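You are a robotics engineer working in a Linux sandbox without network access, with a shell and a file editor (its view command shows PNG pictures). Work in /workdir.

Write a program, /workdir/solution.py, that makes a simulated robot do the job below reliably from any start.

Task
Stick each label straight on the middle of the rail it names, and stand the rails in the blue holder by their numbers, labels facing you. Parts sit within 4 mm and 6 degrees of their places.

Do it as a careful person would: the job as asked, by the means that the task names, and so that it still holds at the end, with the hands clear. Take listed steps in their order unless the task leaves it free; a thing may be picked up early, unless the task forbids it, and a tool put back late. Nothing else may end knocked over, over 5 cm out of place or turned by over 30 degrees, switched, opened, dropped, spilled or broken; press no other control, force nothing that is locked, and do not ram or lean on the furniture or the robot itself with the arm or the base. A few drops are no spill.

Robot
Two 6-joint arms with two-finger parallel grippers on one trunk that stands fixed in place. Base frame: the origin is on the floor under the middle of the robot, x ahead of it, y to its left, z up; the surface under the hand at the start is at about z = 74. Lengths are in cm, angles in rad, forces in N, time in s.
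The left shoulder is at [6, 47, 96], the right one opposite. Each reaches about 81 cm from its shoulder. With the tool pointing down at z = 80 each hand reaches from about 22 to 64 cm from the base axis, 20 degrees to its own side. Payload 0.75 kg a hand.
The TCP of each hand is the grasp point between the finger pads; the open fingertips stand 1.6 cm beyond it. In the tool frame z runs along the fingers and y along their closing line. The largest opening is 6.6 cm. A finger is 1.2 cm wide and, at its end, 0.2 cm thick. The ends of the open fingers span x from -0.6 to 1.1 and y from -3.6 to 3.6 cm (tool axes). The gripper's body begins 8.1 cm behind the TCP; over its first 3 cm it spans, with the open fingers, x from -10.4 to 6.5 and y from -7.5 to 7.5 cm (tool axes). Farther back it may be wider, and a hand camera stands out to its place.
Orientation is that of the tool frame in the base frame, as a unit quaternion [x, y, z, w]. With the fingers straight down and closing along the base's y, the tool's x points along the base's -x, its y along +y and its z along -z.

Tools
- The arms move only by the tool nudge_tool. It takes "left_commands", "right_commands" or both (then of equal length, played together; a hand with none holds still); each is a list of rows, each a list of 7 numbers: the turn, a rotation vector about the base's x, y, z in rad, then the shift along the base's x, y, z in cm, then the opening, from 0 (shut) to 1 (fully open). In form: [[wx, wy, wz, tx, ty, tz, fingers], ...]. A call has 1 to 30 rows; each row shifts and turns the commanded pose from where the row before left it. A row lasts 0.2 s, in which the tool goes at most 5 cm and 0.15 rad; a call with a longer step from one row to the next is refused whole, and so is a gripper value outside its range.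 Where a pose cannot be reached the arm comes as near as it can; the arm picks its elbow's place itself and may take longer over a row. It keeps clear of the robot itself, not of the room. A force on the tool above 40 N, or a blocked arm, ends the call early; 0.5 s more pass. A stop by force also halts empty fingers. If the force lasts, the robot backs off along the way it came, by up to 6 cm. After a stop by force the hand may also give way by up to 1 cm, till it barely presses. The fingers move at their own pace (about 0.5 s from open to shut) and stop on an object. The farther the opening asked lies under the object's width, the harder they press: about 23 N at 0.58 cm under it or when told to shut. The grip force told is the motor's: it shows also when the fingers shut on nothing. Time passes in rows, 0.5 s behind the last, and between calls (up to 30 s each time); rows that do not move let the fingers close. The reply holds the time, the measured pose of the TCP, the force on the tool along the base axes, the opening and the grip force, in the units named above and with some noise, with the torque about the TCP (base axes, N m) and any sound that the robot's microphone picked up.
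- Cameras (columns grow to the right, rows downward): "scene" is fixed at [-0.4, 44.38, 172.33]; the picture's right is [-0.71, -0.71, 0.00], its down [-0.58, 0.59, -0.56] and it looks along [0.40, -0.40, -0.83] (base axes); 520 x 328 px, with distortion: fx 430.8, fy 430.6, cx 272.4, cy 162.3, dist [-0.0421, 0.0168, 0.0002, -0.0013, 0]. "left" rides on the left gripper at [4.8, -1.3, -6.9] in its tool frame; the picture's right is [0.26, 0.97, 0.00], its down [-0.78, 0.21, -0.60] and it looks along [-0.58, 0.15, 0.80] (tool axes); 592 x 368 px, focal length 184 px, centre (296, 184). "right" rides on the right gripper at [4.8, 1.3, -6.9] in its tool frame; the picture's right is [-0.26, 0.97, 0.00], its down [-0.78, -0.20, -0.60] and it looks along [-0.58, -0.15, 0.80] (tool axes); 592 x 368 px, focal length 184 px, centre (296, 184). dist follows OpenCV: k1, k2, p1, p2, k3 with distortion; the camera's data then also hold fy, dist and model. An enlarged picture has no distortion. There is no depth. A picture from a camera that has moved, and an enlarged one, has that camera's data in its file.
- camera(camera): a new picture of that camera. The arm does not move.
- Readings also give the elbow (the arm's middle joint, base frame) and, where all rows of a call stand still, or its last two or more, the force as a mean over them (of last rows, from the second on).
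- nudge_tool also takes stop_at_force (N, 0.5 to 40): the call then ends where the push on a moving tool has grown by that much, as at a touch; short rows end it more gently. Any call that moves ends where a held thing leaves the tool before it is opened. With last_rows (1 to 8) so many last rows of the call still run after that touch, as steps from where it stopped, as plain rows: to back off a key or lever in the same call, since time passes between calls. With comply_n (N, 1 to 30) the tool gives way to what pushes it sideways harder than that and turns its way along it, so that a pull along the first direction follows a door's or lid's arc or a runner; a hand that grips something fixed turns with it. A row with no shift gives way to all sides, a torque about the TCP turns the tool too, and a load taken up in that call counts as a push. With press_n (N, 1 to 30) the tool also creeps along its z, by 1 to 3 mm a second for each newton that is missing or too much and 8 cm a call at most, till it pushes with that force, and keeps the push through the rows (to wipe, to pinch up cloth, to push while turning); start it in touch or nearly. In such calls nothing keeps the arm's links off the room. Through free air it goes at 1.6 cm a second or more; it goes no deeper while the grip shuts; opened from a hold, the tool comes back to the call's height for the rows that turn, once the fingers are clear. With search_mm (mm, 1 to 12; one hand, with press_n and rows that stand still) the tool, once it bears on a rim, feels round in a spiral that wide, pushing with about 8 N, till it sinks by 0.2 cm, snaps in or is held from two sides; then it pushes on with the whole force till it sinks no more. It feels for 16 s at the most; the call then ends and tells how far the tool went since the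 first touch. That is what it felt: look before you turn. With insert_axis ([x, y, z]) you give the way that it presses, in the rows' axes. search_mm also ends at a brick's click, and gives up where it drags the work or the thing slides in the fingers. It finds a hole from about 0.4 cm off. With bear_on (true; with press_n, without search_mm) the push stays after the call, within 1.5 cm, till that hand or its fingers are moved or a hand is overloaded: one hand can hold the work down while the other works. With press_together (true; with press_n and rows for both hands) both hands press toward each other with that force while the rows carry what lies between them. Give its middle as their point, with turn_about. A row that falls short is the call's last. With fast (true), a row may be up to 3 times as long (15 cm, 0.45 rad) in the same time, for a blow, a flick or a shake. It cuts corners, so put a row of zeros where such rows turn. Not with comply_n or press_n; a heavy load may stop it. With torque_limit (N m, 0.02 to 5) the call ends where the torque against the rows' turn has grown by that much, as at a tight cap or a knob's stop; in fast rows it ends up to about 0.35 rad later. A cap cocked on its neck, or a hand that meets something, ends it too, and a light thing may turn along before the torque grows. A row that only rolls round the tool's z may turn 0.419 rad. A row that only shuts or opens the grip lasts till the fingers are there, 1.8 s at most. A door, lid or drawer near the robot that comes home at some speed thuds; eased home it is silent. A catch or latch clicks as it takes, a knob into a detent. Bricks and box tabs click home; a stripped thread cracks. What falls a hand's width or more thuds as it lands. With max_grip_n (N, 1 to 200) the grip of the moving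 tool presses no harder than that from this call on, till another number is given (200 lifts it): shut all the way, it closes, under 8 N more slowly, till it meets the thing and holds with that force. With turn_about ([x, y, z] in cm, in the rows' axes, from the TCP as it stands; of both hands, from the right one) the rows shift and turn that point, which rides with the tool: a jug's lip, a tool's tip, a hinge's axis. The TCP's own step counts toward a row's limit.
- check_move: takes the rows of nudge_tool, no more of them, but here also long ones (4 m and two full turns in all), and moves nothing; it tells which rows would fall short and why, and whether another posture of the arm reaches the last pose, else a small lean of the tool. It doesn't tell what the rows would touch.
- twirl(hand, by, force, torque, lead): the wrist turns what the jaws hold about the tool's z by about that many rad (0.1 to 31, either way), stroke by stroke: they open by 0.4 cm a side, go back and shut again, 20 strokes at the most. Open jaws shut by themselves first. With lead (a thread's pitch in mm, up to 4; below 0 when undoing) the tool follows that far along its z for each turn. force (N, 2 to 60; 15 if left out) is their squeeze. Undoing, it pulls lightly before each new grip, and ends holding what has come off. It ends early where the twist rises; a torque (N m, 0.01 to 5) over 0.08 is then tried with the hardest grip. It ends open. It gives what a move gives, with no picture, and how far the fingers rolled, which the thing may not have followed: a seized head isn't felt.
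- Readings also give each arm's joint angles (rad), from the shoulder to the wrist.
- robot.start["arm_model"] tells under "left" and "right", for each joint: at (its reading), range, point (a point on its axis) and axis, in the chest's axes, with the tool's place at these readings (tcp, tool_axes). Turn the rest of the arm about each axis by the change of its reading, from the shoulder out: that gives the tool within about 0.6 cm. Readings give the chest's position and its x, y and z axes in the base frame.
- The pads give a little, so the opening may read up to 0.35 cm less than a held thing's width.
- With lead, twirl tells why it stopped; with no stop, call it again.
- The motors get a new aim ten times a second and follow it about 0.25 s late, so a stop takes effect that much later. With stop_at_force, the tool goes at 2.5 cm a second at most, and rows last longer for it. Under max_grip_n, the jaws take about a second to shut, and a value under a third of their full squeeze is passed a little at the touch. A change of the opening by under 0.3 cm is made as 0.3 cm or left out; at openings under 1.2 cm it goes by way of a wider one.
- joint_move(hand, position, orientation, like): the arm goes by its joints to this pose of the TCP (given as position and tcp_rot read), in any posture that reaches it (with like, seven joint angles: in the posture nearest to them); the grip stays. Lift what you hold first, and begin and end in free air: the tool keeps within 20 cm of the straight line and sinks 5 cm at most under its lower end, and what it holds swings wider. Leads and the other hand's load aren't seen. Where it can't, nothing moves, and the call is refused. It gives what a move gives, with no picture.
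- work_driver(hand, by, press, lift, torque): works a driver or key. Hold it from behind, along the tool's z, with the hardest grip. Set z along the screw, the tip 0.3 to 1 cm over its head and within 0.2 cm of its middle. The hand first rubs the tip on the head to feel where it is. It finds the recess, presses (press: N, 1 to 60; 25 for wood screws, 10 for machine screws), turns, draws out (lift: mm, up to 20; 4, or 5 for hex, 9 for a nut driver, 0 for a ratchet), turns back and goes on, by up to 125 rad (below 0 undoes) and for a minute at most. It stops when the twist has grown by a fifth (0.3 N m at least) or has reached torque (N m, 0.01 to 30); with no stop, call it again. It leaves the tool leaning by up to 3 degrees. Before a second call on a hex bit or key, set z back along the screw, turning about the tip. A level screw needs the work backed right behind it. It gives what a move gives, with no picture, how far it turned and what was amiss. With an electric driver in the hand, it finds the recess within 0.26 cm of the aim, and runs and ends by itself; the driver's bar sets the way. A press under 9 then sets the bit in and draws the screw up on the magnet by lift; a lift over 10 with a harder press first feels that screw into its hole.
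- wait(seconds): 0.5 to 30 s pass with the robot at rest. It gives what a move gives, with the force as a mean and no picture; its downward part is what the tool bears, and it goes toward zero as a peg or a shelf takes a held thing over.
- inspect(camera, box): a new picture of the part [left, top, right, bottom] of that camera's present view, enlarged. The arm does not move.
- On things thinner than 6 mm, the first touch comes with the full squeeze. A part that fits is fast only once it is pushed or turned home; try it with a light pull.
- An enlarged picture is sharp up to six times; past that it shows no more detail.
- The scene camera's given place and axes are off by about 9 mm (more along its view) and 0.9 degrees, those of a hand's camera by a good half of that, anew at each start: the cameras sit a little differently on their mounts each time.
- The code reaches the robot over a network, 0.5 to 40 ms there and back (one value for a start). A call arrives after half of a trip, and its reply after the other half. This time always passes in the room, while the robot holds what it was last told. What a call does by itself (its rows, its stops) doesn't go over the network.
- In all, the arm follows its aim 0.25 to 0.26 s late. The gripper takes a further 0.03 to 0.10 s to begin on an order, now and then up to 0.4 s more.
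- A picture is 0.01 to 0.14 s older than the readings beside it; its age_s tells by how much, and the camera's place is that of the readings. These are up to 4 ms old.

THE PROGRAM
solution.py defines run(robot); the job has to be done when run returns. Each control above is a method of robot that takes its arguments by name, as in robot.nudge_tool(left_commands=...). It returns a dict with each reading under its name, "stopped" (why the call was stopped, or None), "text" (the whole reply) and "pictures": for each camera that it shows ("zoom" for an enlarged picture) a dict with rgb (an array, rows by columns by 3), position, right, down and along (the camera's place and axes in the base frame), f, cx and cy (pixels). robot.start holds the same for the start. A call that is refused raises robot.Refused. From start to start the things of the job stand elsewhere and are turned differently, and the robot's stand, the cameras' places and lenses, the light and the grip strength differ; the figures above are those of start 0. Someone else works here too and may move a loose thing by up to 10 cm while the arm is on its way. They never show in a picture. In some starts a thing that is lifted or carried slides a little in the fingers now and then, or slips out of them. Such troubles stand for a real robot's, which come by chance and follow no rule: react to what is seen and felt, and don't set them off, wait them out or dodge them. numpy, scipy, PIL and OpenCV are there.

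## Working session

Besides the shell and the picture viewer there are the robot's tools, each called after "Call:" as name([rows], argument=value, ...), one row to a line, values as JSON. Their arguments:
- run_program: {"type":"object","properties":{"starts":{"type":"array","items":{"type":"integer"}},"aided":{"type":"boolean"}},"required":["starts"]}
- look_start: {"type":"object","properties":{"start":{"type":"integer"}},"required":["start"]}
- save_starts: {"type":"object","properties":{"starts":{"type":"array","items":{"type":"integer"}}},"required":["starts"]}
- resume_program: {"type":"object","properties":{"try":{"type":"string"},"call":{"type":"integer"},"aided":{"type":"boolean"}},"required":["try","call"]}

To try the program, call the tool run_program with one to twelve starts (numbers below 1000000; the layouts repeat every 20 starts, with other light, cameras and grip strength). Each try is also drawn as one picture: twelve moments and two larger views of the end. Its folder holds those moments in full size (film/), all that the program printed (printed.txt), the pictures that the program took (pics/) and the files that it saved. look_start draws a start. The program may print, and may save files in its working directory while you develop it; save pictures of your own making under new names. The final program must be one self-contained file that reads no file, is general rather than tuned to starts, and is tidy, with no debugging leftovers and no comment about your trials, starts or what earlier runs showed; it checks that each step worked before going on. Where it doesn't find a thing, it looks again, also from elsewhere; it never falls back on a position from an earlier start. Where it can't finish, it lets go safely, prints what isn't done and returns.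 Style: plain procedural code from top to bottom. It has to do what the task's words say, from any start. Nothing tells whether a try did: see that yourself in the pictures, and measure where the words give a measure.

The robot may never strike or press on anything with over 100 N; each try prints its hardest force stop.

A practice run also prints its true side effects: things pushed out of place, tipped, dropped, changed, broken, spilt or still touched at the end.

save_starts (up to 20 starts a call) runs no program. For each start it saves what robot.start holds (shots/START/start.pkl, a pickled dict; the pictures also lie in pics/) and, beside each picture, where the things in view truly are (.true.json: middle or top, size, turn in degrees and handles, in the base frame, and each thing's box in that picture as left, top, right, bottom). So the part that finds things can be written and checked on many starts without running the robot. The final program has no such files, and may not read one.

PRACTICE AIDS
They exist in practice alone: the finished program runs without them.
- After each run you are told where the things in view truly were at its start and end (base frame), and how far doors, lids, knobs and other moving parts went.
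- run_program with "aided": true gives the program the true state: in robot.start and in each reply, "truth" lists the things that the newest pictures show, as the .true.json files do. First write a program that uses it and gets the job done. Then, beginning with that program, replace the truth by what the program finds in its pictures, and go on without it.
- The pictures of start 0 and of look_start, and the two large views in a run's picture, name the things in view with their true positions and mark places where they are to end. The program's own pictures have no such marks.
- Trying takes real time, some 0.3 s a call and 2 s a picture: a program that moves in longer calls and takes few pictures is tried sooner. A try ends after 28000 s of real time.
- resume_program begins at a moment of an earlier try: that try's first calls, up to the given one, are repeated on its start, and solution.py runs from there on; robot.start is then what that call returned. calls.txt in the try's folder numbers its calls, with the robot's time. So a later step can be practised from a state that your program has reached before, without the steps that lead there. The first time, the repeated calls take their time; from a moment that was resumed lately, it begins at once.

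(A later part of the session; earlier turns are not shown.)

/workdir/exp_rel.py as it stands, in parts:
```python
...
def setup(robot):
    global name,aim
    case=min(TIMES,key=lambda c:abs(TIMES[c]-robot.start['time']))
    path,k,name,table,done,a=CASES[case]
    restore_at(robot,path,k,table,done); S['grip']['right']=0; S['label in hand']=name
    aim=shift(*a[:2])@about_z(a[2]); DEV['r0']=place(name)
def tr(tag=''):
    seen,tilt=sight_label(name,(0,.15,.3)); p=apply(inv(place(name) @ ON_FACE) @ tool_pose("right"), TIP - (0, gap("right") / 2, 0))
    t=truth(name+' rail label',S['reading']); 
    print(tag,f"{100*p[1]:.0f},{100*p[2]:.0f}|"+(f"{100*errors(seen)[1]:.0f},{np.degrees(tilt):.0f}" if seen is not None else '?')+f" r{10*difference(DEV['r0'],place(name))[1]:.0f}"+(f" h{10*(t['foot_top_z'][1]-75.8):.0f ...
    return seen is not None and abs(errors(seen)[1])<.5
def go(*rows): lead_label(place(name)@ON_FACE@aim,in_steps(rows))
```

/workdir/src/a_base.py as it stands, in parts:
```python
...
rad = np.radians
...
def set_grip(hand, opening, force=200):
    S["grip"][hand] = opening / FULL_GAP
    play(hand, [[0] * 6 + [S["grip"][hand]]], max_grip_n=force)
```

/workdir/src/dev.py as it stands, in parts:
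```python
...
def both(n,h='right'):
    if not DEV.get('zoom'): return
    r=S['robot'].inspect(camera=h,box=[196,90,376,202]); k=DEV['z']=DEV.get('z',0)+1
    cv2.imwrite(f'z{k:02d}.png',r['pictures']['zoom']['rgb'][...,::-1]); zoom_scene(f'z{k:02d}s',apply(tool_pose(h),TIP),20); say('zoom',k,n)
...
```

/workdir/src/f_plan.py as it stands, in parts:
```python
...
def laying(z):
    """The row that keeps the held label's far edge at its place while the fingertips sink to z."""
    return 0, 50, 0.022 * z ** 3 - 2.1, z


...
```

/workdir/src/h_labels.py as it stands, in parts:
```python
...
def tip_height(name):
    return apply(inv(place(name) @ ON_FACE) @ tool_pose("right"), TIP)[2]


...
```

```bash
cd /workdir && cat src/h_labels.py
```

```text
# ---------------------------------------------------------------- handling the labels

TOLERANCE = (0.4, 0.4, rad(6))      # of a label's place: across, along and in its turn
SLIDING_TILT = rad(7)               # a label that lies flatter than this has begun to stick
HOVERING_TILT = rad(11)
CREEP = 0.0                         # by which pinning draws a laid label back
GENTLE_GRIP = 16                    # N; with it the fingers close slowly
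AJAR = 0.5                          # they close gently only this far, or they would not squeeze afterwards
MOST_PUSHED = 3.6                   # the dispenser is never moved farther than this
TILT_PER_CM = rad(20)               # how its tilt follows the height of the fingertips


def lead_label(T, rows, within=None, step=3.0):
    """Go through rows of a move with a label, which lies or is to lie at T."""
    for row in rows:
        for _ in range(3):
            if slide("right", at_label(T, *row), within=within, step=step, opening=row[0]):
                break
            if "left the tool" not in S["reading"]["stopped"]:      # what became of the label is seen later
                raise Trouble("the fingers met something at the label")
        trace()  # DEV


def label_frame(off):
    """The frame of a label whose upper end is off its goal by x, y and a turn."""
    return shift(off[0], off[1] + 3) @ about_z(off[2]) @ shift(y=-3)


def errors(T):
    return np.array([T[0, 3], T[1, 3], yaw_of(T[:2, 0])])


def left_on_liner(view, name):
    """Where a label lies on the dispenser, on which it may have slid forward; None if it isn't there."""
    for ahead in (0, 2.5, 5):
        slot = S["on liner"][name] @ shift(y=ahead)
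        off = match_print(view, name, place("dispenser") @ slot)
        if off is not None:
            return slot @ label_frame(off)
    return None


def push_dispenser(slot):
    """Move a dispenser that stands too near the arm's foot back a little, pushing low on its front where
    a label is gone; False if that can't be done."""
    planned, way = place("dispenser"), min(2.0, MOST_PUSHED - S["pushed"])
    free = [x for x in (label_slot(k)[0, 3] for k in range(4))
            if all(abs(T[0, 3] - x) > 2 for T in S["on liner"].values())]
    if not free or way < 0.5:
        return False
    x = min(free, key=lambda x: abs(x - slot[0, 3]))
    side = np.sign(slot[0, 3] - x)
    tools = [shift(x + 2.5 * side, -1.8) @ pointing(rad(90 - aside * side), rad(52), rad(roll * side)) @ shift(*-TIP)
             for aside, roll in ((65, -90), (65, 0), (55, 0))]
    ways = [[shift(z=3) @ G, shift(z=-2.8) @ G, shift(0, 0.9 + way, -2.8) @ G] for G in tools]
    ways = [poses for poses in ways if passable("right", planned @ poses[:2], room(["dispenser"]), 0, 0)]
    if not ways:
        return False
    S["pushed"] += 0.5
    set_grip("right", FULL_GAP)
    travel("right", planned @ ways[0][0], 0.3)
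    over, before, pushed = min(ways, key=lambda poses: shortfall("right", planned @ poses))
    say("push", [shortfall("right", planned @ poses) for poses in ways])  # DEV
    travel("right", planned @ over, 0.15)
    check_place("right", "dispenser", planned)
    set_grip("right", 0)
    T = place("dispenser")
    if creep("right", T @ before):
        creep("right", T @ pushed, slack=1.6)
    say("pushing", apply(inv(T) @ tool_pose("right"), TIP).round(2), S["reading"]["right_ft_force"]); look("right")  # DEV
    creep("right", T @ over, 0.7)
    set_grip("right", FULL_GAP)
    set_place("dispenser", T @ shift(y=0.7 * way), (0.7, 0.7, 0.08))
    if not sight(look("right"), "dispenser"):
        search("dispenser", ["right"])
    S["pushed"] += max(norm(difference(T, place("dispenser"))[:2]) - 0.5, 0)
    say("pushed", difference(T, place("dispenser")).round(2))  # DEV
    return True


def go_to_label(name):
    """Bring the open fingers over the rail's label; returns the moves that take it."""
    arrived = False
    while True:
        (pitch, short), slot = plan_pick(name), S["on liner"][name]
        T = place("dispenser") @ slot
        cramped = (short > 0.3 or pitch > 75) and norm(T[:2, 3] - SHOULDER["right"][:2]) < 28
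        if cramped and (arrived or pitch is None) and push_dispenser(slot):
            arrived = False
            continue
        if pitch is None or (arrived and short > 0.8):
            raise DeadEnd(f"can't get at the {name} label")
        way_in, peeling = picking(pitch, 0.1 * min(S["missed"].get(name, 0), 3))
        set_grip("right", way_in[0][0], GENTLE_GRIP)
        travel("right", at_label(T, *way_in[0]))
        if arrived:
            return way_in, peeling
        arrived = True                                  # the robot's check of a move holds only from near by


def pick_label(name):
    """Get a fingertip under the label's free end, pinch it and peel it off the dispenser."""
    slot = S["on liner"].get(name)
    if slot is None or slot[1, 3] > OVERHANG - 0.6:
        raise DeadEnd(f"the {name} label doesn't stand out from the dispenser")
    take_turn("right")
    way_in, peeling = go_to_label(name)
    say("pick", name, way_in[0][1])  # DEV
    check_place("right", "dispenser", place("dispenser"))
    lead_label(place("dispenser") @ slot, way_in[1:2], 0.12)
    check_place("right", "dispenser", place("dispenser"))
    T = place("dispenser") @ slot
    lead_label(T, in_steps(way_in[1:3]))
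    DEV["trace"] = [name, T]; trace()  # DEV
    lead_label(T, way_in[3:], step=0.4)
    S["grip"]["right"] = AJAR / FULL_GAP
    slide("right", at_label(T, *peeling[0]), step=0.4, within=None)
    set_grip("right", AJAR, GENTLE_GRIP)
    say("pinch", gap("right"))  # DEV
    set_grip("right", 0)
    say("pinch", gap("right"), S["reading"]["right_grip_force"], S["reading"]["right_ft_force"])  # DEV
    trace(); say("trace", *DEV.pop("trace")[3:])  # DEV
    if not slide("right", *[at_label(T, *row) for row in peeling[1:]], within=None):
        lead_label(T, peeling[2:])
    view = look("right")
    depth_truth(name)  # DEV
    sight(view, "dispenser")
    left = left_on_liner(view, name)
    if left is not None:
        untouched = left[1, 3] - slot[1, 3] < 0.25
        S["on liner"][name], S["missed"][name] = left, untouched * (S["missed"].get(name, 0) + 1)
        raise Trouble(f"the {name} label stayed on the dispenser")
    del S["on liner"][name]
    S["label in hand"] = name


def sight_label(name, tilts=(0,)):
    """Measure a rail and the label on it; returns the label's frame on the rail's face and how
    steeply it rises behind its upper end, or None twice."""
    view = look("right")
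    bare = dict(view, hidden=view["hidden"].copy())
    cover(bare, bare["hidden"], apply(inv(camera_pose(view)) @ place(name) @ ON_FACE, corners((2.3, 3.5, 0))))
    sight(bare, name)
    off = match_print(view, name, place(name) @ ON_FACE, tilts)
    view["marks"] = bare.get("marks", [])  # DEV
    say("tip", apply(inv(place(name) @ ON_FACE) @ tool_pose("right"), TIP - (0, gap("right") / 2, 0)).round(2), rail_error(name))  # DEV
    return (None, None) if off is None else (label_frame(off), off[3])


def aim_by(name, seen, row):
    """The frame in which a row brings the held label from where it is seen to the rail's middle."""
    x, y, yaw = errors(inv(place(name) @ ON_FACE @ seen) @ tool_pose("right") @ inv(at_label(np.eye(4), *row)))
    return shift(x, y) @ about_z(yaw)


def tip_height(name):
    return apply(inv(place(name) @ ON_FACE) @ tool_pose("right"), TIP)[2]


def lay_label(name):
    """Lower the held label step by step.  While only its far edge touches it still slides, and is steered
    to the rail's middle; if it takes hold off the middle, it is peeled up again.  Returns the frame that
    the moves refer to and the last row; None twice if the label has slipped out onto the rail."""
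    aim, z, lower, sighted = shift(y=0.5), 3.5, 3.3, False
    for attempt in range(36):
        lead_label(place(name) @ ON_FACE @ aim, in_steps([laying(z), laying(lower)]))
        seen, tilt = sight_label(name, (0.05, 0.25, 0.45, 0.65))
        z, laid = tip_height(name), lower == LAID_HEIGHT
        if seen is None:
            lower = z - 0.3
        elif tilt < SLIDING_TILT and z > 2.7:
            return None, None
        else:
            seen, sighted = shift(y=-CREEP) @ seen, True
            worst = norm(errors(seen) / TOLERANCE)
            if not laid:
                aim = aim_by(name, seen, laying(z))
            if tilt > SLIDING_TILT and not laid:
                ready = tilt < HOVERING_TILT + rad(2) and worst < 0.3 + attempt / 80
                lower = z - min((tilt - (rad(3) if ready else HOVERING_TILT)) / TILT_PER_CM, 0.5)
            elif worst < 0.55 + attempt / 100:
                lower = LAID_HEIGHT
            else:
                say("peel")  # DEV
                lead_label(place(name) @ ON_FACE @ seen @ aim, in_steps([laying(z), PEELING_UP]))
                z, lower, laid = 3.2, 3.0, False
        if laid:
            break
        lower = max(lower, LAID_HEIGHT)
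    say("aim", errors(aim).round(2))  # DEV
    if not sighted:
        S["label in hand"] = None
        raise DeadEnd(f"the {name} label is not in the fingers")
    return aim, laying(z)


def curl_label(name, aim, rows, allowed):
    """Bend the laid label's end up.  If the label then sticks farther off than the allowed share of the
    tolerance, it is peeled up again."""
    lead_label(place(name) @ ON_FACE @ aim, in_steps(rows))
    seen, _ = sight_label(name, (0, 0.15))
    if seen is None or max(abs(errors(seen) / TOLERANCE)) < allowed:
        return True
    say("peel back")  # DEV
    lead_label(place(name) @ ON_FACE @ aim, in_steps(rows[::-1] + [PEELING_UP]))
    return False


def release_label(name):
    """Open the fingers at once: the lower one swings down and back, and so peels off the label's glue."""
    before = place(name)  # DEV
    set_grip("right", FULL_GAP)
    sight_label(name, (0, 0.15))
    say("flick", difference(before, place(name))[1].round(2), (apply(inv(place(name) @ ON_FACE) @ tool_pose("right"), TIP - (0, gap("right") / 2, 0))[1:]).round(2), label_height(name))  # DEV
    T = place(name)
    slide("right", T @ shift(y=-1.5) @ inv(T) @ tool_pose("right"), within=None)
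    slide("right", shift(z=2.5) @ tool_pose("right"), within=None)


def stick_label(name):
    """Lay the held label on the middle of its rail and let go of it."""
    planned = place(name)
    take_turn("right")
    set_grip("right", 0)
    travel("right", at_label(planned @ ON_FACE, *OVER_RAIL[0]))
    check_place("right", name, planned)
    lead_label(place(name) @ ON_FACE, OVER_RAIL[1:2], 0.15)
    check_place("right", name, place(name))
    lead_label(place(name) @ ON_FACE, OVER_RAIL[2:])
    pitch = (65, 75, 85)[(len(S["on rail"]) + int(S["robot"].start["right_position"][0] * 100)) % 3]; say("curl", pitch)  # DEV
    for allowed in (0.6, 0.65, 0.7, 0.85, np.inf):
        aim, last = lay_label(name)
        if aim is None or curl_label(name, aim, [last, curled(aim[1, 3], pitch)], allowed):
            break
    S["label in hand"], S["on rail"][name] = None, ON_FACE
    release_label(name)


def press(rows=()):
    """Bear down with the right hand, and keep that up through the rows."""
    play("right", [[0] * 6 + [S["grip"]["right"]]] * 6 + list(rows), press_n=4, insert_axis=[0, 0, -1])
    show("dab")  # DEV


def press_label(name):
    """Dab the label down all over, and measure where it sits."""
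    sight_label(name)
    T = place(name) @ ON_FACE
    lead_label(T, [(1.2, 90, -0.6, 2)])
    for opening, x in ((1.2, 0), (2.8, 0), (4.8, 1.1), (4.8, -1.1)):
        lead_label(T @ shift(x), [(opening, 90, -opening / 2, z) for z in (1.2, 0.7, 0.3)])
        press()
        say("at", apply(inv(T) @ tool_pose("right"), TIP).round(2))  # DEV
        slide("right", shift(z=1.6) @ tool_pose("right"), within=None)
        say("up", apply(inv(T) @ tool_pose("right"), TIP).round(2))  # DEV
    for pitch, z in ((90, 4), (90, 7), (75, 5), (100, 3)):
        lead_label(T, [(FULL_GAP, pitch, -FULL_GAP / 2, z)])
        seen, _ = sight_label(name)
        if seen is not None:
            S["on rail"][name] = ON_FACE @ seen
            say("LABEL", name, errors(seen).round(2))  # DEV
            if (abs(errors(seen)) < TOLERANCE).all():
                S["true"].add(name)
                break
    label_truth(name)  # DEV
```

```bash
cd /workdir && cat src/a_base.py src/dev.py exp_job.py exp_rel.py mk.sh
```

```text
"""Label the four rails and stand them in the blue holder.

Lengths are in cm and poses are 4 x 4 matrices in the base frame.  The arms' readings are off by
some degrees, so one Kalman filter learns each arm's joint offsets and camera mount together with
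the places of the things, from the edges that the hand cameras see.
"""
import re
from itertools import cycle, islice, permutations, product

import cv2
import numpy as np

S = {}          # the robot, its last readings and all that has been learnt so far
HANDS = ("left", "right")


class Trouble(Exception):
    """A step did not work."""


class DeadEnd(Trouble):
    """A step can't be taken as things stand."""


# ---------------------------------------------------------------- geometry

inv = np.linalg.inv
norm = np.linalg.norm
rad = np.radians


def unit(v):
    return np.array(v, float) / norm(v)


def wrap(angle):
    return (angle + np.pi) % (2 * np.pi) - np.pi


def turn(vector):
    return cv2.Rodrigues(np.array(vector, float))[0]


def turn_vector(R):
    v = np.array([R[2, 1] - R[1, 2], R[0, 2] - R[2, 0], R[1, 0] - R[0, 1]]) / 2
    sine, cosine = norm(v), (np.trace(R) - 1) / 2
    if cosine < -0.99:
        return cv2.Rodrigues(R)[0].ravel()
    return v * (np.arctan2(sine, cosine) / sine if sine > 1e-9 else 1)


def frame(R=np.eye(3), p=(0, 0, 0)):
    T = np.eye(4)
    T[:3, :3], T[:3, 3] = R, p
    return T


def shift(x=0, y=0, z=0):
    return frame(p=(x, y, z))


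def about_x(a):
    c, s = np.cos(a), np.sin(a)
    return np.array([[1, 0, 0, 0], [0, c, -s, 0], [0, s, c, 0], [0, 0, 0, 1.0]])


def about_y(a):
    c, s = np.cos(a), np.sin(a)
    return np.array([[c, 0, s, 0], [0, 1, 0, 0], [-s, 0, c, 0], [0, 0, 0, 1.0]])


def about_z(a):
    c, s = np.cos(a), np.sin(a)
    return np.array([[c, -s, 0, 0], [s, c, 0, 0], [0, 0, 1, 0], [0, 0, 0, 1.0]])


def apply(T, points):
    return np.asarray(points, float) @ T[:3, :3].T + T[:3, 3]


def small_move(d):
    return frame(turn(d[3:]), d[:3])


def difference(A, B):
    """The shift and turn, in the axes of A, that lead from A to B."""
    D = inv(A) @ B
    return np.r_[D[:3, 3], turn_vector(D[:3, :3])]


def between(A, B, share):
    return A @ small_move(difference(A, B) * share)


def pointing(heading, pitch, roll=0):
    """Fingers along a heading, pitched below the level; at roll 0 the camera is underneath."""
    return about_z(heading) @ about_y(np.pi / 2 + pitch) @ about_z(roll)


def yaw_of(v):
    return np.arctan2(v[1], v[0])


# ---------------------------------------------------------------- the arms

SHOULDER = {"left": np.array([6.0, 47.0, 96.0]), "right": np.array([6.0, -47.0, 96.0])}
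UPPER_ARM, ELBOW_BEND, FOREARM, HAND = 30.585, 0.19595, 30.0, 19.97
JOINT_RANGE = np.array([[-3.05, -1.81, 0.04, -3.05, -1.83, -3.05], [3.05, 1.22, 3.1, 3.05, 2.19, 3.05]])
FRICTION_LAG = np.array([0.0025, 0.012, 0.0065, 0.004, 0.005, 0.003])
FULL_GAP = 6.6
TIP = np.array([0.36, 0.0, 1.5])       # middle of the shut fingertips in the tool frame


def forward(hand, q):
    a, b = q[1] + ELBOW_BEND, q[1] + q[2]
    wrist = shift(UPPER_ARM * np.sin(a) + FOREARM * np.sin(b), 0, UPPER_ARM * np.cos(a) + FOREARM * np.cos(b))
    return (shift(*SHOULDER[hand]) @ about_z(q[0]) @ wrist @ about_y(b) @ about_z(q[3])
            @ about_y(q[4]) @ about_z(q[5]) @ shift(z=HAND))


def inverse(hand, T):
    """Joint angles with the elbow up and the wrist bent down; None where the arm is too short.
    It is never quite stretched, or the elbow might snap through."""
    wrist = T[:3, 3] - HAND * T[:3, 2] - SHOULDER[hand]
    if not 2 < norm(wrist) < UPPER_ARM + FOREARM + 1:
        return None
    waist, lean, d = yaw_of(wrist), np.arccos(unit(wrist)[2]), min(norm(wrist), UPPER_ARM + FOREARM - 1.1)
    a = lean - np.arccos((UPPER_ARM ** 2 + d * d - FOREARM ** 2) / (2 * UPPER_ARM * d))
    b = lean + np.arccos((FOREARM ** 2 + d * d - UPPER_ARM ** 2) / (2 * FOREARM * d))
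    M = (about_z(waist) @ about_y(b)).T[:3, :3] @ T[:3, :3]
    return np.array([waist, a - ELBOW_BEND, b - a + ELBOW_BEND, np.arctan2(M[1, 2], M[0, 2]),
                     np.arccos(np.clip(M[2, 2], -1, 1)), np.arctan2(M[2, 1], -M[2, 0])])


def joints(hand):
    q = np.array(S["reading"][hand + "_joint angles"])[[0, 1, 3, 4, 5, 6]]
    return q * [-1, 1, 1, -1, 1, -1] if hand == "left" else q


def gap(hand):
    return S["reading"][hand + "_finger_gap"]


def joint_errors(hand, q, x=None):
    """True minus read joint angles: fixed offsets, and a sag that grows with the reach."""
    e = value(hand, x)
    a, b = np.sin(q[1] + ELBOW_BEND), np.sin(q[1] + q[2])
    return e[:6] + [0, e[6] * (a + b - 1.2), e[7] * (b - 0.9), 0, 0, 0]


def tool_pose(hand):
    q = joints(hand)
    return forward(hand, q + joint_errors(hand, q))


def joints_for(hand, T):
    """What the joints have to read for the tool to be truly at T; None if out of reach."""
    q = inverse(hand, T)
    if q is None:
        return None
    q = q - joint_errors(hand, q)
    return q if (q > JOINT_RANGE[0]).all() and (q < JOINT_RANGE[1]).all() else None


# ---------------------------------------------------------------- the filter

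def add_unknown(name, mean, spread):
    """Enter an unknown in the filter, or forget what was known of it."""
    if name not in S["index"]:
        n = len(S["x"])
        S["index"][name] = slice(n, n + len(mean))
        S["x"], S["P"] = np.pad(S["x"], (0, len(mean))), np.pad(S["P"], (0, len(mean)))
    i = S["index"][name]
    S["x"][i] = mean
    S["P"][i, :] = S["P"][:, i] = 0
    S["P"][i, i] = np.diag(np.square(spread))


def value(name, x=None):
    return (S["x"] if x is None else x)[S["index"][name]]


def sensitivity(pose_of, names, x):
    """The pose that the state x stands for, and how it changes with the named unknowns."""
    T, H = pose_of(x), np.zeros((6, len(x)))
    for name in names:
        for k in range(S["index"][name].start, S["index"][name].stop):
            nudged = x.copy()
            nudged[k] += 1e-4
            H[:, k] = difference(T, pose_of(nudged)) / 1e-4
    return T, H


def learn(pose_of, names, seen, noise):
    """An iterated Kalman update from a seen pose; one too far from the expected is left out."""
    x = S["x"]
    for _ in range(3):
        expected, H = sensitivity(pose_of, names, x)
        residual = difference(expected, seen) + H @ (x - S["x"])
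        weight = inv(H @ S["P"] @ H.T + noise)
        gain = S["P"] @ H.T @ weight
        x = S["x"] + gain @ residual
    if not residual @ weight @ residual < 45:
        return False
    P = S["P"] - gain @ H @ S["P"]
    S["x"], S["P"] = x, (P + P.T) / 2
    return True


# ---------------------------------------------------------------- moving

def play(hand, rows, **options):
    for k in range(0, len(rows), 30):
        part = [[float(v) for v in row] for row in rows[k:k + 30]]
        S["reading"] = S["robot"].nudge_tool(**{hand + "_commands": part}, **options)
        if S["reading"]["stopped"]:
            stop_note(hand)  # DEV
            return False
    return True


def rows_through(hand, path):
    poses = [forward(hand, q) for q in path]
    return np.array([np.r_[turn_vector(B[:3, :3] @ A[:3, :3].T), B[:3, 3] - A[:3, 3], S["grip"][hand]]
                     for A, B in zip(poses, poses[1:])])


def shortfall(hand, poses):
    """By how much the robot would fall short of the poses in order to keep clear of itself."""
    path = [joints_for(hand, T) for T in poses]
    if any(q is None for q in path):
        return np.inf
    rows = rows_through(hand, [*np.linspace(joints(hand), path[0], 9), *path[1:]])
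    text = S["robot"].check_move(**{hand + "_commands": rows.tolist()})["text"]
    return max((float(cm) for row, cm in re.findall(r"row (\d+): [^;]*; short by ([\d.]+)", text) if int(row) >= 8),
               default=0)


def rows_along(hand, path, step=4.5):
    """Rows that follow a path of joint angles."""
    rows = []
    for q0, q1 in zip(path, path[1:]):
        for n in range(1, 200):
            part = rows_through(hand, np.linspace(q0, q1, n + 1))
            if (norm(part[:, :3], axis=1).max() < 0.14 and norm(part[:, 3:6], axis=1).max() < step
                    and np.abs(q1 - q0).max() / n < 0.2):
                break
        rows += list(part)
    return rows


def with_opening(hand, rows, opening):
    """The same move, with the fingers going to a new opening on the way."""
    change = opening / FULL_GAP - S["grip"][hand]
    stages = max(1, int(abs(change) * FULL_GAP / 0.4))
    parts = -(-stages // len(rows))
    rows = np.repeat(np.array(rows) / parts, parts, axis=0)
    rows[:, 6] = S["grip"][hand] + change * np.ceil(np.arange(1, len(rows) + 1) * stages / len(rows)) / stages
    rows[:, 6], S["grip"][hand] = np.clip(rows[:, 6], 0, 1), opening / FULL_GAP
    return rows


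def follow(hand, path, step=4.5, opening=None):
    """Lead the joints along a path; each one's command runs ahead by what friction holds back.
    What they fall short beyond that is made up for in the next move."""
    commands, last = [joints(hand) + S["lead"][hand]], joints(hand)
    for q in path:
        moves = np.abs(q - last) > 0.0016
        lead = 0.85 * FRICTION_LAG * np.sign(q - last) * moves
        last = np.where(moves, q, last)
        commands.append(last + lead)
    rows = rows_along(hand, commands, step)
    done = play(hand, rows if opening is None else with_opening(hand, rows, opening))
    S["lead"][hand] = np.clip(commands[-1] - joints(hand), -FRICTION_LAG, FRICTION_LAG) if done else np.zeros(6)
    return done


def settle(hand, q, within=0.1, tries=8):
    """Each move ends a little off by chance: try again till the tool is near enough."""
    for k in range(tries):
        d = difference(forward(hand, joints(hand)), forward(hand, q))
        if norm(d[:3]) < within * (1 + k / tries) and norm(d[3:]) < 0.01 + within / 15:
            break
        if k > 1 and norm(d[:3]) > within + 1:
            raise Trouble(f"the {hand} arm is held back")
        follow(hand, [q])


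def line(hand, poses, step=3.0):
    """Joint path on which the tool goes straight from pose to pose; None if it can't."""
    path = []
    for A, B in zip(poses, poses[1:]):
        d = difference(A, B)
        n = int(max(norm(d[:3]) / step, norm(d[3:]) / 0.12)) + 1
        path += [joints_for(hand, between(A, B, k / n)) for k in range(1, n + 1)]
    if any(q is None for q in path) or (len(path) > 1 and np.abs(np.diff(path, axis=0)).max() > 1):
        return None
    return path


def slide(hand, *poses, step=3.0, within=0.1, **options):
    """Go in straight lines through the poses, and settle on the last unless within is None."""
    path = line(hand, [tool_pose(hand), *poses], step)
    if path is None:
        raise Trouble(f"the {hand} arm can't reach")
    done = follow(hand, path, **options)
    if done and within:
        settle(hand, path[-1], within)
    return done


def creep(hand, goal, step=0.35, slack=0.8):
    """Go straight to a pose in small steps, which the arm keeps to best; False if the tool is held back."""
    start = tool_pose(hand)
    count = int(norm(difference(start, goal)[:3]) / step) + 1
    for k in range(1, count + 1):
        T = between(start, goal, k / count)
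        if not slide(hand, T, within=None) or norm(difference(tool_pose(hand), T)[:3]) > slack:
            return False
    return True


def set_grip(hand, opening, force=200):
    S["grip"][hand] = opening / FULL_GAP
    play(hand, [[0] * 6 + [S["grip"][hand]]], max_grip_n=force)


# ---- development helpers
import pickle
np.set_printoptions(precision=3,suppress=True,linewidth=170)
VIEWS={}; NOTES=[]; DEV=dict(n=0,tag='',save=True)
def log_view(v):
    DEV['n']+=1; v['name']=n=f"{DEV['n']:03d}{DEV['tag']}"; v['x']=S['x'].copy(); v['index']=dict(S['index']); VIEWS[n]=v
    if DEV['n']>30:
        for k in list(VIEWS)[:-3]: VIEWS[k].pop('light',0); VIEWS[k].pop('kinds',0)
def note(v,model,fit,names,ok):
    what=[n for n in names if n not in HANDS and 'camera' not in n and n!='table'] or ['fingers']
    NOTES.append(f"{v.get('name')} {'+'.join(what)} {'ok' if ok else 'NO'} {fit['count']} {fit['share']:.2f}")
    v.setdefault('marks',[]).append((pixels(v,apply(fit['pose'],model[:,:3])),fit['good'],fit['seen'],ok))
def drawn(v):
    im=v['rgb'][...,::-1].copy()
    for uv,good,seen,ok in v.get('marks',[]):
        for j,u in enumerate(uv):
            col=((0,255,0) if ok else (0,255,255)) if good[j] else (0,0,255) if seen[j] else (255,0,0)
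            if np.abs(u).max()<3000: cv2.circle(im,tuple(int(x) for x in u*16),10,col,-1,cv2.LINE_AA,4)
    return im
def proj(pic,P):
    d=np.atleast_2d(P)-pic['position']; z=d@pic['along']
    return np.stack([pic['f']*(d@pic['right'])/z+pic['cx'],pic['f']*(d@pic['down'])/z+pic['cy']],-1)
def zoom_scene(n,P,half=28):
    u,v=proj(DEV.get('scene') or S['robot'].start['pictures']['scene'],P)[0]; r=S['robot'].inspect(camera='scene',box=[int(b) for b in [max(0,u-half*1.58),max(0,v-half),min(520,u+half*1.58),min(328,v+half)]])
    cv2.imwrite(n+'.png',r['pictures']['zoom']['rgb'][...,::-1]); return r
def truth(name,r=None):
    for t in (r or S['robot'].wait(seconds=.5)).get('truth',[]):
        if t['name']==name: return t
def dump():
    pickle.dump({k:v for k,v in S.items() if k not in('robot','views')},open('state.pkl','wb'))
    pickle.dump({n:{k:a for k,a in v.items() if k not in('light','kinds','marks')} for n,v in VIEWS.items()},open('views.pkl','wb'))
    for n,v in VIEWS.items(): cv2.imwrite(n+'.jpg',drawn(v),[cv2.IMWRITE_JPEG_QUALITY,92])
    open('notes.txt','w').write('\n'.join(NOTES)+'\n')
def say(*a): print(f"[{S['reading']['time']:.0f}s #{DEV['n']}]",*a,file=open('log.txt','a'))
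def show(n,h='right'):
    r=S['reading']; say(n,tool_pose(h)[:3,3].round(2),r[h+'_ft_force'],'gap',r[h+'_finger_gap'],r[h+'_grip_force'],r['stopped'] or '',{k:v for k,v in r.items() if 'sound' in k or 'short' in k or 'heard' in k} or '')
def tell(name):
    t=truth(name); say('  truth',name,t and (t['centre'],t['yaw'],t['tilt'],t['foot_top_z']))
def both(n,h='right'):
    if not DEV.get('zoom'): return
    r=S['robot'].inspect(camera=h,box=[196,90,376,202]); k=DEV['z']=DEV.get('z',0)+1
    cv2.imwrite(f'z{k:02d}.png',r['pictures']['zoom']['rgb'][...,::-1]); zoom_scene(f'z{k:02d}s',apply(tool_pose(h),TIP),20); say('zoom',k,n)
def label_truth(name):
    r=S['robot'].wait(seconds=.5); t=truth(name+' rail label',r); b=truth(name+' rail',r)
    if t and b:
        B=shift(*b['centre'])@about_z(rad(b['yaw'])); say('   TRUE label on rail',apply(inv(B),t['centre']).round(2),t['yaw']-b['yaw'],t['tilt'],t['foot_top_z'],'rail',b['centre'],b['yaw'])
def restore(robot,path):
    S.clear(); S.update(pickle.load(open(f'/workdir/runs/{path}/state.pkl','rb'))); S['robot']=robot; S['reading']=robot.wait(seconds=.5)
    DEV['scene']=robot.camera(camera='scene')['pictures']['scene']
def rail_error(name):
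    r=S['robot'].wait(seconds=.5); b=truth(name+' rail',r); t=truth(name+' rail label',r)
    if not (b and t): return ''
    B=inv(place(name)); return 'rail true-est',apply(B,b['centre'])[:2].round(2).tolist(),b['centre'][:2],'label',(apply(B,t['centre'])-apply(B,b['centre'])).round(2).tolist()
def mishap(name):
    say('  reading',S['reading']['stopped'],[S['reading'][h+'_finger_gap'] for h in HANDS])
    DEV['m']=DEV.get('m',0)+1; r=S['robot'].inspect(camera='scene',box=[100,60,480,300]); cv2.imwrite(f"m{DEV['m']}.png",r['pictures']['zoom']['rgb'][...,::-1]); say('  truth',truth(name+' rail',r) and [truth(name+' rail',r)[k] for k in('centre','yaw','tilt')])
def depth_truth(name):
    t=truth(name+' rail label')
    if t: say('depth',(3-(apply(inv(tool_pose('right')),t['centre'])-TIP)[2]).round(2),(apply(inv(tool_pose('right')),t['centre'])-TIP)[:2].round(2))
def restore_at(robot,path,k,table,labelled):
    restore(robot,path); v=pickle.load(open(f'/workdir/runs/{path}/views.pkl','rb'))[f'{k:03d}']; S['x'][:len(v['x'])]=v['x']
    for n in table: S['where'][n]='table'
    S['on rail']={n:ON_FACE for n in labelled}; S['lost']=set(); S['working']='right'
    for h in HANDS: S['grip'][h]=gap(h)/FULL_GAP; S['lead'][h]=np.zeros(6)
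def end_truth(name,T):
    t=[a for a in S['reading'].get('truth',[]) if a['name']==name+' rail label']; tip=apply(inv(T)@tool_pose('right'),TIP-(0,gap('right')/2,0))
    say('rise',tip[1:].round(2))
    if t: t=t[0]; say('lifted',t['tilt'],(t['foot_top_z'][1]-81.55-tip[2]).round(2),apply(inv(T),t['centre'])[1].round(1))
def trace():
    if 'trace' not in DEV: return
    tr=DEV['trace']; name,T=tr[:2]; t=[a for a in S['reading'].get('truth',[]) if a['name']==name+' rail label']
    tip=apply(inv(T)@tool_pose('right'),TIP-(0,gap('right')/2,0))
    if len(tr)==2: tr.append(t and apply(inv(T),t[0]['centre'])[1])
    tr.append(f"{100*(tip[1]+3):.0f},{100*tip[2]:.0f}"+(f"|{10*(apply(inv(T),t[0]['centre'])[1]-tr[2]):.0f},{10*(t[0]['foot_top_z'][1]-81.6):.0f},{t[0]['tilt']:.0f}" if t else ''))
def stop_note(hand):
    import traceback
    say('STOP',S['reading']['stopped'][11:85].replace('the force on the tool passed its limit at ',''),tool_pose(hand)[:3,3].round(1),gap(hand),'<'.join(f.name for f in traceback.extract_stack()[-3:-9:-1]))
def label_height(name):
    t=truth(name+' rail label'); return round(t['foot_top_z'][1]-75.8,1) if t else -1
job=run
def run(robot):
    try: job(robot)
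    except Exception:
        import traceback; t=traceback.format_exc(); open('crash.txt','w').write(t); say('SETBACK CRASH',t.strip().split('\n')[-1]); dump(); raise SystemError('crash') from None
    dump()
CASES={192:('096_start192',150,'walnut',['walnut'],['grey','oak','white'],(-.22,.32,.01))}
ALL=['grey','oak','white','walnut']
for s_,k_,a_ in ((181,39,(-.16,.35,.01)),(183,39,(-.08,.19,0)),(184,38,(.01,.4,.01)),(185,39,(-.12,.73,.01)),(188,34,(-.02,.4,.01)),(190,39,(-.19,.42,0))): CASES[s_]=(f'096_start{s_}',k_,'grey',ALL,[],a_)
for s_,k_,a_ in ((193,39,(.19,.62,.01)),(197,34,(-.12,.38,.01)),(186,40,(.02,.27,0))): CASES[s_]=(f'105_start{s_}',k_,'grey',ALL,[],a_)
TIMES={193:205.2,197:163.6,186:205.6,192:850.6,181:202.3,183:203.9,184:202.7,185:206.3,188:168.4,190:209.9}
def setup(robot):
    global name,aim
    case=min(TIMES,key=lambda c:abs(TIMES[c]-robot.start['time']))
    path,k,name,table,done,a=CASES[case]
    restore_at(robot,path,k,table,done); S['grip']['right']=0; S['label in hand']=name
    aim=shift(*a[:2])@about_z(a[2]); DEV['r0']=place(name)
def tr(tag=''):
    seen,tilt=sight_label(name,(0,.15,.3)); p=apply(inv(place(name) @ ON_FACE) @ tool_pose("right"), TIP - (0, gap("right") / 2, 0))
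    t=truth(name+' rail label',S['reading']); 
    print(tag,f"{100*p[1]:.0f},{100*p[2]:.0f}|"+(f"{100*errors(seen)[1]:.0f},{np.degrees(tilt):.0f}" if seen is not None else '?')+f" r{10*difference(DEV['r0'],place(name))[1]:.0f}"+(f" h{10*(t['foot_top_z'][1]-75.8):.0f} t{t['tilt']:.0f}" if t else '')+f" f{S['reading']['right_ft_force'][2]:.0f}",end=';')
    return seen is not None and abs(errors(seen)[1])<.5
def go(*rows): lead_label(place(name)@ON_FACE@aim,in_steps(rows))
cd /workdir; cat src/[a-z]_*.py src/dev.py exp.py > solution.py; python3 -m py_compile solution.py
```

```bash
cd /workdir && cat src/f_plan.py src/i_job.py
```

```text
# ---------------------------------------------------------------- planning

UP = shift(z=5)
ENOUGH = 0.5        # the least clearance of a planned move that the cameras guide
TIPPING = range(0, 91, 10)      # degrees by which a rail is raised
CLEAR_OF_TABLE = 7              # at this one it hangs free, still leaning back so that it can't fall on its label

FREE_END = 2.0                  # the part of a label that is bent up to pinch it

# Moves with a label.  Each row: opening, pitch in degrees, and the y and z of the fingertip on its glue side.
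OVER_RAIL = [(0, 60, -4, 9), (0, 50, 0.3, 5.4), (0, 50, 0.1, 4)]
PEELING_UP = (0, 50, -0.7, 3.4)
LAID_HEIGHT = 1.3


def laying(z):
    """The row that keeps the held label's far edge at its place while the fingertips sink to z."""
    return 0, 50, 0.022 * z ** 3 - 2.1, z


def curled(deeper, pitch=75):
    """The row in which a laid label's end stands up from the rail.  The deeper it is held, the less of the
    end is free below the fingertips."""
    free = np.clip(1.7 - 1.35 * deeper, 0.7, 1.5)
    return 0, pitch, -1.2 - deeper - free * np.cos(rad(pitch)), free * np.sin(rad(pitch))


def at_label(T, opening, pitch, y, z):
    """The tool at a label whose frame is T, with the fingers closing across the paper."""
    return T @ shift(0, y, z) @ pointing(np.pi / 2, rad(pitch), np.pi / 2) @ shift(*((0, opening / 2, 0) - TIP))


def in_steps(rows):
    """The move from the first row through the others, in steps so small that the arm keeps to it."""
    steps = []
    for a, b in zip(rows, rows[1:]):
        count = int(max(np.abs(np.subtract(b, a)) / (0.41, 6.1, 0.31, 0.31))) + 1
        steps += [(0.4 * round(opening / 0.4), *rest) for opening, *rest in np.linspace(a, b, count + 1)[1:]]
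    return steps


def picking(pitch, bolder=0):
    """The way down behind a label's free end, under it and up till the end leans on the pad; and the pinch and
    the way off the liner.  The finger meets the end while it rises: pushed lengthwise, the label would slide."""
    c, s = np.cos(rad(pitch)), np.sin(rad(pitch))
    wide = max(0.4 * np.ceil(2 * FREE_END * np.sin(rad(pitch - 26)) / 0.4), 2.0)
    deep = min(0.56 / (c / s + 0.2), wide * c - 0.13)

    def under_end(bend, hold):
        return FREE_END * (1 - np.cos(rad(bend))) - 3 + hold * c + bolder, FREE_END * np.sin(rad(bend)) - hold * s

    way_in = [(-3.5, 4.5), (-3.45, 0.15 - deep), (max(deep * c / s - 3.2, -2.92) + bolder, -deep),
              under_end(20, 0.6), under_end(30, 0.65), under_end(max(pitch - 25, 34), 0.7)]
    way_out = [under_end(pitch, 0.9), (-0.85, 2.6), (-0.5, 3.5), (0.3, 5), (0, 9)]
    return [(wide, pitch, *point) for point in way_in], [(0, pitch, *point) for point in way_out]


def plan_pick(name):
    """The best pitch for taking the rail's label, and by how much the arm falls short there."""
    T, obstacles, short = place("dispenser") @ S["on liner"][name], room(), {}
    for least, pitch in product((0.1, -0.7, -1.5), (65, 60, 70, 55, 75, 50, 45, 80)):
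        way_in, peeling = ([at_label(T, *row) for row in part] for part in picking(pitch))
        if (pitch not in short and passable("right", way_in, obstacles, picking(pitch)[0][0][0], least)
                and passable("right", peeling, obstacles, 0, least)):
            short[pitch] = shortfall("right", [shift(x=-0.3) @ G for G in way_in])
            if short[pitch] == 0:
                break
    say("short", short)  # DEV
    return min(short.items(), key=lambda item: item[1], default=(None, np.inf))


def can_label(name, T):
    poses = [at_label(T @ ON_FACE, *row) for row in (OVER_RAIL[1], laying(LAID_HEIGHT), (0, 90, -1.4, 1.2), (0, 75, -4, 1.2))]
    return passable("right", poses, room([name]), 2.0, ENOUGH, step=4)


def grasp_pose(along, pitch):
    """The tool in a rail's frame, across its width and leaning toward its lower end."""
    return shift(0, along, 0.45 * abs(np.cos(rad(pitch))) - 0.55) @ pointing(-np.pi / 2, rad(pitch)) @ shift(*-TIP)


def tipped(name, T, twist, drag, angle, fallen=False):
    """A rail that is tipped up from T over its lower end, while it turns by twist and is lifted; or where it
    would come to lie if it fell from there.  With drag, that end trails along the table toward the hand."""
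    hinge = shift(0, -RAIL_LENGTH[name] / 2, -RAIL_THICKNESS / 2)
    foot = (T @ hinge @ shift(y=drag * RAIL_LENGTH[name] * (1 - np.cos(rad(angle))))
            @ about_z(twist * (angle / 90) ** (1 + drag)))
    if fallen:
        return foot @ inv(hinge)
    return shift(z=0.25 * min(angle / 20, 1) + max(angle - 50, 0) / 10) @ foot @ about_x(rad(angle)) @ inv(hinge)


def raising(name, T, twist, drag):
    return [tipped(name, T, twist, drag, angle) for angle in TIPPING]


def space_round(name, T, obstacles):
    """The room that a rail lying at T has beside and above it, and to the table's rim."""
    balls = np.vstack([rail_balls(name, T), rail_balls(name, UP @ T)])
    return min(room_around(balls, obstacles).min(), on_map("to rim", balls).min() - 1)


def over_pocket(name, height):
    """An upright rail with its lower end this high over the holder's top."""
    return shift(z=HOLDER_HEIGHT - POCKET_FLOOR + height) @ standing(name)


def way_to_holder(name, upright):
    """From upright on the table to over the pocket, coming in from the front."""
    over = over_pocket(name, 2.0)
    return [shift(z=over[2, 3] - upright[2, 3]) @ upright, over @ shift(z=4), over]


def end_grasps(name):
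    """The hands and grasps with which the rail can be put in its pocket."""
    found, obstacles = [], room([name])
    for hand, pitch in product(("right", "left"), (65, 55, 75, 85)):
        G = grasp_pose(RAIL_LENGTH[name] / 2 - 2.6, pitch)
        seated = standing(name) @ G
        if passable(hand, [over_pocket(name, 2.0) @ G, seated, seated @ shift(z=-4)], obstacles, 6.2, 0.1):
            found.append((hand, G))
    return found


def plan_standing(name, T, grasps, space):
    """Hand, grasp, twist and drag that take a rail lying at T to its pocket; None if there are none.
    As it leaves the table it leans over a place with so much space round it."""
    obstacles, total = room([name]), wrap(value("holder")[2] - yaw_of(T[:2, 0]))
    for hand, G in grasps:
        if not passable(hand, [UP @ T @ G, T @ G], obstacles, FULL_GAP, ENOUGH):
            continue
        load = rail_balls(name, inv(G))
        for drag, twist in product((0, 0.5, 1), (total, total / 2, 0)):
            if space_round(name, tipped(name, T, twist, drag, TIPPING[CLEAR_OF_TABLE], fallen=True), obstacles) < space:
                continue
            poses = raising(name, T, twist, drag)
            if passable(hand, [R @ G for R in poses + way_to_holder(name, poses[-1])], obstacles, RAIL_WIDTH, 0.4, load, 4):
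                return hand, G, twist, drag
    return None


CARRY_GRASPS = [about_z(half_turn) @ grasp_pose(along, pitch)
                for along, pitch in sorted(product((0, 2.5, -2.5, 4, -4), (90, 75, 105, 60, 120)),
                                           key=lambda g: g[0] ** 2 + abs(g[1] - 90) / 3) for half_turn in (0, np.pi)]


def lifting(name, T, hand, G, obstacles, least):
    """Poses in which a hand lifts a rail from T, drawing it out first if need be; None if it can't."""
    if not passable(hand, [UP @ T @ G, T @ G], obstacles, FULL_GAP, least, step=5):
        return None
    least = min(0.2, room_around(rail_balls(name, T), obstacles).min() - 0.15)
    for out in (0, 2.5, -2.5, 5, -5, 10, -10):
        poses = [UP @ T] if out == 0 else [T @ shift(z=0.6), T @ shift(0, out, 0.6), UP @ T @ shift(y=out)]
        if passable(hand, [R @ G for R in [T] + poses], obstacles, RAIL_WIDTH, least, rail_balls(name, inv(G))):
            return poses
    return None


def empty_hands():
    return ("left",) if S["label in hand"] else HANDS


def ways_to_lift(name, T):
    """All the hands and grasps that lift a rail from T, the roomy ones first."""
    obstacles, found = room([name]), {}
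    for least, k, hand in product((0.85, 0.2), range(len(CARRY_GRASPS)), empty_hands()):
        if (hand, k) not in found and (poses := lifting(name, T, hand, CARRY_GRASPS[k], obstacles, least)):
            found[hand, k] = poses
    return [(hand, CARRY_GRASPS[k], poses) for (hand, k), poses in found.items()]


def free_places(name):
    """Places on the table with room round the rail, the roomy ones before the holder first."""
    obstacles, found, handy = room([name]), [], place("holder") @ shift(y=-15)
    for x, y, yaw in product(range(22, 60, 2), range(-54, 40, 3), rad(range(0, 180, 15))):
        T = shift(x, y, value("table")[0] + RAIL_THICKNESS / 2) @ about_z(yaw)
        space = space_round(name, T, obstacles)
        if space > 1.2:
            found.append((norm(T[:2, 3] - handy[:2, 3]) / 7 - min(space, 3.5), T))
    return [T @ about_z(half_turn) for _, T in sorted(found, key=lambda f: f[0]) for half_turn in (0, np.pi)]


def directions(name, T):
    """The frames that a rail at T may be given: a bare rail has no top end yet."""
    return [T] if name in S["on rail"] else [T, T @ about_z(np.pi)]


def plan_carry(name, suits, tries=None):
    """Hand, grasp, lift and goal of the next carry that brings a rail to a place that suits, of which
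    only so many are tried; None if there is none."""
    obstacles, places, goals = room([name]), free_places(name), []
    ways = ways_to_lift(name, place(name))
    nudge = shift(0.6, 0.6) @ about_z(0.05)

    def way_to(goal, ways):
        return next(((hand, G, poses, T) for hand, G, poses in ways for T in directions(name, goal)
                     if passable(hand, [UP @ T @ G, T @ G], obstacles, FULL_GAP, 0.85, step=5)), None)

    for T in places[:tries] if ways else ():
        if all(suits(T @ N) for N in (np.eye(4), nudge, inv(nudge))):
            goals.append(T)
            if plan := way_to(T, ways):
                return plan
            if len(goals) == 25:
                break
    halfway = (plan for T in places if (plan := way_to(T, ways)))
    for plan in islice(halfway, 0, 600 if goals else 0, 7):
        onward = ways_to_lift(name, plan[3])
        if any(way_to(goal, onward) for goal in goals):
            return plan
    return None


def plan_shove(name):
    """Hand, tool pose and shift, both in the rail's frame, of a push with shut fingers after which a rail
    that lies in a tight spot can be lifted; None if there is none."""
    T, obstacles, everything = place(name), room([name]), room()
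    for length, direction in product((2.5, 5, 8), np.array([(1, 0, 0), (-1, 0, 0), (0, 1, 0), (0, -1, 0)])):
        way = shift(*length * direction)
        if space_round(name, T @ way, obstacles) < 0 or len(ways_to_lift(name, T @ way)) < 3:
            continue
        behind = shift(*-direction * (shape(name)[0][1] + 1.4))
        for least, pitch, heading, roll, hand in product((0.5, 0.1), (90, 70, 55), range(0, 360, 45),
                                                         range(0, 360, 90), empty_hands()):
            G = behind @ pointing(rad(heading), rad(pitch), rad(roll)) @ shift(*-TIP)
            if (passable(hand, [UP @ T @ G, T @ G], everything, 0, least)
                    and passable(hand, [T @ G, T @ way @ G, UP @ T @ way @ G], obstacles, 0, least)):
                return hand, G, way
    return None


# ---------------------------------------------------------------- the job

def advance(name):
    """Take the next step with a rail: bring it to a place that suits, label it, or stand it."""
    if S["where"].get(name) in HANDS:
        return put_back(S["where"][name], name)
    for thing in (name, "holder"):
        if thing not in S["where"] or thing in S["lost"]:
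            search(thing, ["right", "left"])
            return S["lost"].discard(thing)
    grasps = end_grasps(name)

    def stands_freely(T):
        return plan_standing(name, T, grasps, 0.3)

    def stands(T):
        return plan_standing(name, T, grasps, -np.inf)

    def labels(T):
        return can_label(name, T)

    def suits_both(T):
        return labels(T) and stands_freely(T)

    needs = [(stands_freely, None), (stands, None)] if name in S["on rail"] else [(suits_both, 800), (labels, None)]
    for suits, tries in needs:
        T = next((T for T in directions(name, place(name)) if not leans(name) and suits(T)), None)
        if T is None:
            if plan := plan_carry(name, suits, tries):
                say("carry", name, plan[0], plan[3][:2, 3].round(0))  # DEV
                return carry(name, *plan)
        elif name in S["on rail"]:
            say("raise", name, suits(T)[0], np.round(suits(T)[2:], 1))  # DEV
            return stand(name, *suits(T))
        else:
            value(name)[2] = yaw_of(T[:2, 0])
            if S["label in hand"] != name:
                pick_label(name)
            stick_label(name)
            return press_label(name)
    if len(ways_to_lift(name, place(name))) < 3 and (plan := plan_shove(name)):
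        say("shove", name, plan[0], plan[2][:2, 3])  # DEV
        return shove(name, *plan)
    raise DeadEnd(f"no way to handle the {name} rail where it lies")


def recover():
    """After a setback: note a rail that has left the working hand, and get that hand up and free."""
    hand = S["working"]
    for name in held_by(hand):
        set_grip(hand, 0)
        if grips(hand, name):
            return
    empty = not (hand == "right" and S["label in hand"])
    if empty and gap(hand) > 1:
        set_grip(hand, min(gap(hand) + 1, FULL_GAP))
    path = line(hand, [tool_pose(hand), shift(z=3) @ tool_pose(hand)])
    if path:
        follow(hand, path)
    if empty:
        set_grip(hand, FULL_GAP)


def work():
    """Do the rails one by one, the short ones first, so that no finger works beside a taller one."""
    setbacks = dict.fromkeys(RAIL_LENGTH, 0)
    for _ in range(80):
        todo = [name for name in RAIL_LENGTH if S["where"].get(name) != "holder" or name in S["lost"]]
        todo = held_by(S["working"]) or [name for name in todo if S["label in hand"] in (name, None)]
        name = min(todo, key=lambda n: setbacks[n] // 3, default=None)
        if name is None or setbacks[name] >= 12:
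            return
        try:
            advance(name)
        except (Trouble, S["robot"].Refused) as trouble:
            if DEV.get("m", 0) > 10: return  # DEV
            say("SETBACK", trouble); mishap(name)  # DEV
            setbacks[name] += 3 if isinstance(trouble, DeadEnd) else 1
            recover()


def finish():
    """Set down what a hand may still hold, and take both hands out of the way."""
    for hand in sorted(HANDS, key=lambda h: h != S["working"]):
        if held_by(hand):
            play(hand, [[0, 0, 0, 0, 0, -1, 0]] * 30, stop_at_force=15)
            set_grip(hand, FULL_GAP)
            grips(hand, held_by(hand)[0])
            recover()
        park(hand)


def run(robot):
    begin(robot)
    for steps in ((survey, study_labels, work), (finish,)):
        try:
            for step in steps:
                step()
        except (Trouble, robot.Refused) as trouble:
            print("Stopped:", trouble)
    for name in RAIL_LENGTH:
        if name not in S["on rail"]:
            print(f"Not done: the {name} rail has no label.")
        elif name not in S["true"]:
            print(f"Not done: the label was not seen true on the middle of the {name} rail.")
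        if S["where"].get(name) != "holder" or name in S["lost"]:
            print(f"Not done: the {name} rail is not in the holder.")
```

```bash
cd /workdir && cat exp_rel.py - > exp.py <<'EOF'
def run(robot):
    setup(robot); tr('laid')
    d=aim[1,3]; z=tip_height(name); y=laying(z)[2]
    free=np.clip(1.7-1.35*d,.7,1.5); z1=free*np.sin(rad(50))
    go((0,50,y,z),(0,50,y,z1)); tr('low')
    set_grip('right',1.25); tr('open')
    y-=.48; z1-=.4
    go((1.2,50,y,z1),(1.2,50,y,max(z1-.3,.1))); tr()
    go((1.2,50,y,max(z1-.3,.1)),(1.2,50,y,0)); tr('down')
    DEV['zoom']=1; both('down')
    for k in range(3):
        go((1.2,50,y,.1),(1.2,50,y-.5,.1)); y-=.5; tr()
    both('back')
    go((1.2,50,y,.1),(1.2,50,y-.5,1.5)); tr('up')
EOF
bash mk.sh
```

```text
(no output)
```

Call:
resume_program(try="096_start192", call=750, aided=true)

```text
start 192: the program ran to its end; ended at 875 s after 39 calls; force stops 0; side effects: none; picture: runs/115_start192/film.png
truly, at the start (base frame, cm): walnut rail middle [32.8, 8.7, 74.9], turned -90.0 degrees; walnut rail label middle [45.3, -49.6, 81.6], turned -104.0 degrees; white rail middle [32.9, 30.7, 74.9], turned -104.0 degrees; white rail label middle [48.3, -38.0, 81.6], turned -104.0 degrees; oak rail middle [40.4, 16.8, 74.9], turned -93.0 degrees; oak rail label middle [43.8, -55.4, 81.6], turned -104.0 degrees; grey rail middle [26.6, -9.0, 74.9], turned 176.0 degrees; grey rail label middle [46.8, -43.8, 81.6], turned -104.0 degrees; labelling leaflet middle [70.6, -9.1, 87.3], turned -107.0 degrees; ribbon box middle [80.0, 29.0, 76.5], turned -100.0 degrees
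truly, at the end (base frame, cm): walnut rail middle [32.5, -12.2, 74.9], turned 1.0 degrees; walnut rail label middle [32.5, -12.2, 75.8], turned -179.0 degrees; white rail middle [47.1, -9.3, 85.3], turned 90.0 degrees; white rail label middle [46.1, -9.2, 85.5], turned -90.0 degrees; oak rail middle [47.1, -16.7, 83.8], turned -90.0 degrees; oak rail label middle [46.1, -16.5, 83.6], turned -90.0 degrees; grey rail middle [47.0, -23.9, 82.3], turned -90.0 degrees; grey rail label middle [46.1, -23.8, 82.2], turned -90.0 degrees; labelling leaflet middle [70.6, -9.1, 87.3], turned -107.0 degrees; part label dispenser middle [50.1, -47.7, 77.7], turned -104.0 degrees
laid -187,116|7,0 r3 h17 t4 f4;low -185,107|4,0 r2 h16 t0 f3;open -230,64|5,0 r2 h12 t0 f-1; -241,23|5,0 r3 h8 t0 f6;down -244,15|7,0 r4 h8 t0 f8; -248,25|4,0 r3 h7 t0 f11; -303,23|3,0 r4 h1 t0 f9; -355,25|4,0 r3 h1 t0 f11;up -422,137|13,0 r3 h1 t0 f-3;
```

Call:
resume_program(try="096_start181", call=142, aided=true)

```text
start 181: the program ran to its end; ended at 228 s after 39 calls; force stops 0; side effects: none; picture: runs/116_start181/film.png
truly, at the start (base frame, cm): walnut rail middle [38.5, -2.7, 74.9], turned -75.0 degrees; walnut rail label middle [25.1, -53.8, 81.6], turned -116.0 degrees; white rail middle [42.3, 23.5, 74.9], turned 79.0 degrees; white rail label middle [30.2, -43.0, 81.6], turned -116.0 degrees; oak rail middle [32.8, 8.7, 74.9], turned -95.0 degrees; oak rail label middle [22.5, -59.2, 81.6], turned -116.0 degrees; grey rail middle [26.2, -26.7, 74.9], turned -3.0 degrees; grey rail label middle [27.6, -48.4, 81.6], turned -116.0 degrees
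truly, at the end (base frame, cm): walnut rail middle [38.5, -2.7, 74.9], turned -75.0 degrees; walnut rail label middle [25.1, -53.8, 81.6], turned -116.0 degrees; white rail middle [42.3, 23.5, 74.9], turned 79.0 degrees; white rail label middle [30.2, -43.0, 81.6], turned -116.0 degrees; oak rail middle [32.8, 8.7, 74.9], turned -95.0 degrees; oak rail label middle [22.5, -59.3, 81.6], turned -116.0 degrees; grey rail middle [29.8, -21.3, 74.9], turned 166.0 degrees; grey rail label middle [29.8, -21.3, 75.8], turned 166.0 degrees; part label dispenser middle [30.1, -52.9, 77.7], turned -116.0 degrees; labelling leaflet middle [67.6, -30.3, 87.3], turned -98.0 degrees
laid -182,113|1,5 r1 h18 t1 f2;low -161,94|21,0 r1 h16 t0 f4;open -219,49|1,0 r3 h11 t0 f3; -229,14|2,0 r5 h8 t0 f2;down -239,8|8,0 r6 h7 t0 f2; -234,6|3,0 r7 h7 t0 f7; -302,5|5,0 r6 h1 t0 f7; -360,4|11,0 r6 h1 t0 f10;up -424,151|5,0 r7 h1 t0 f-4;
```

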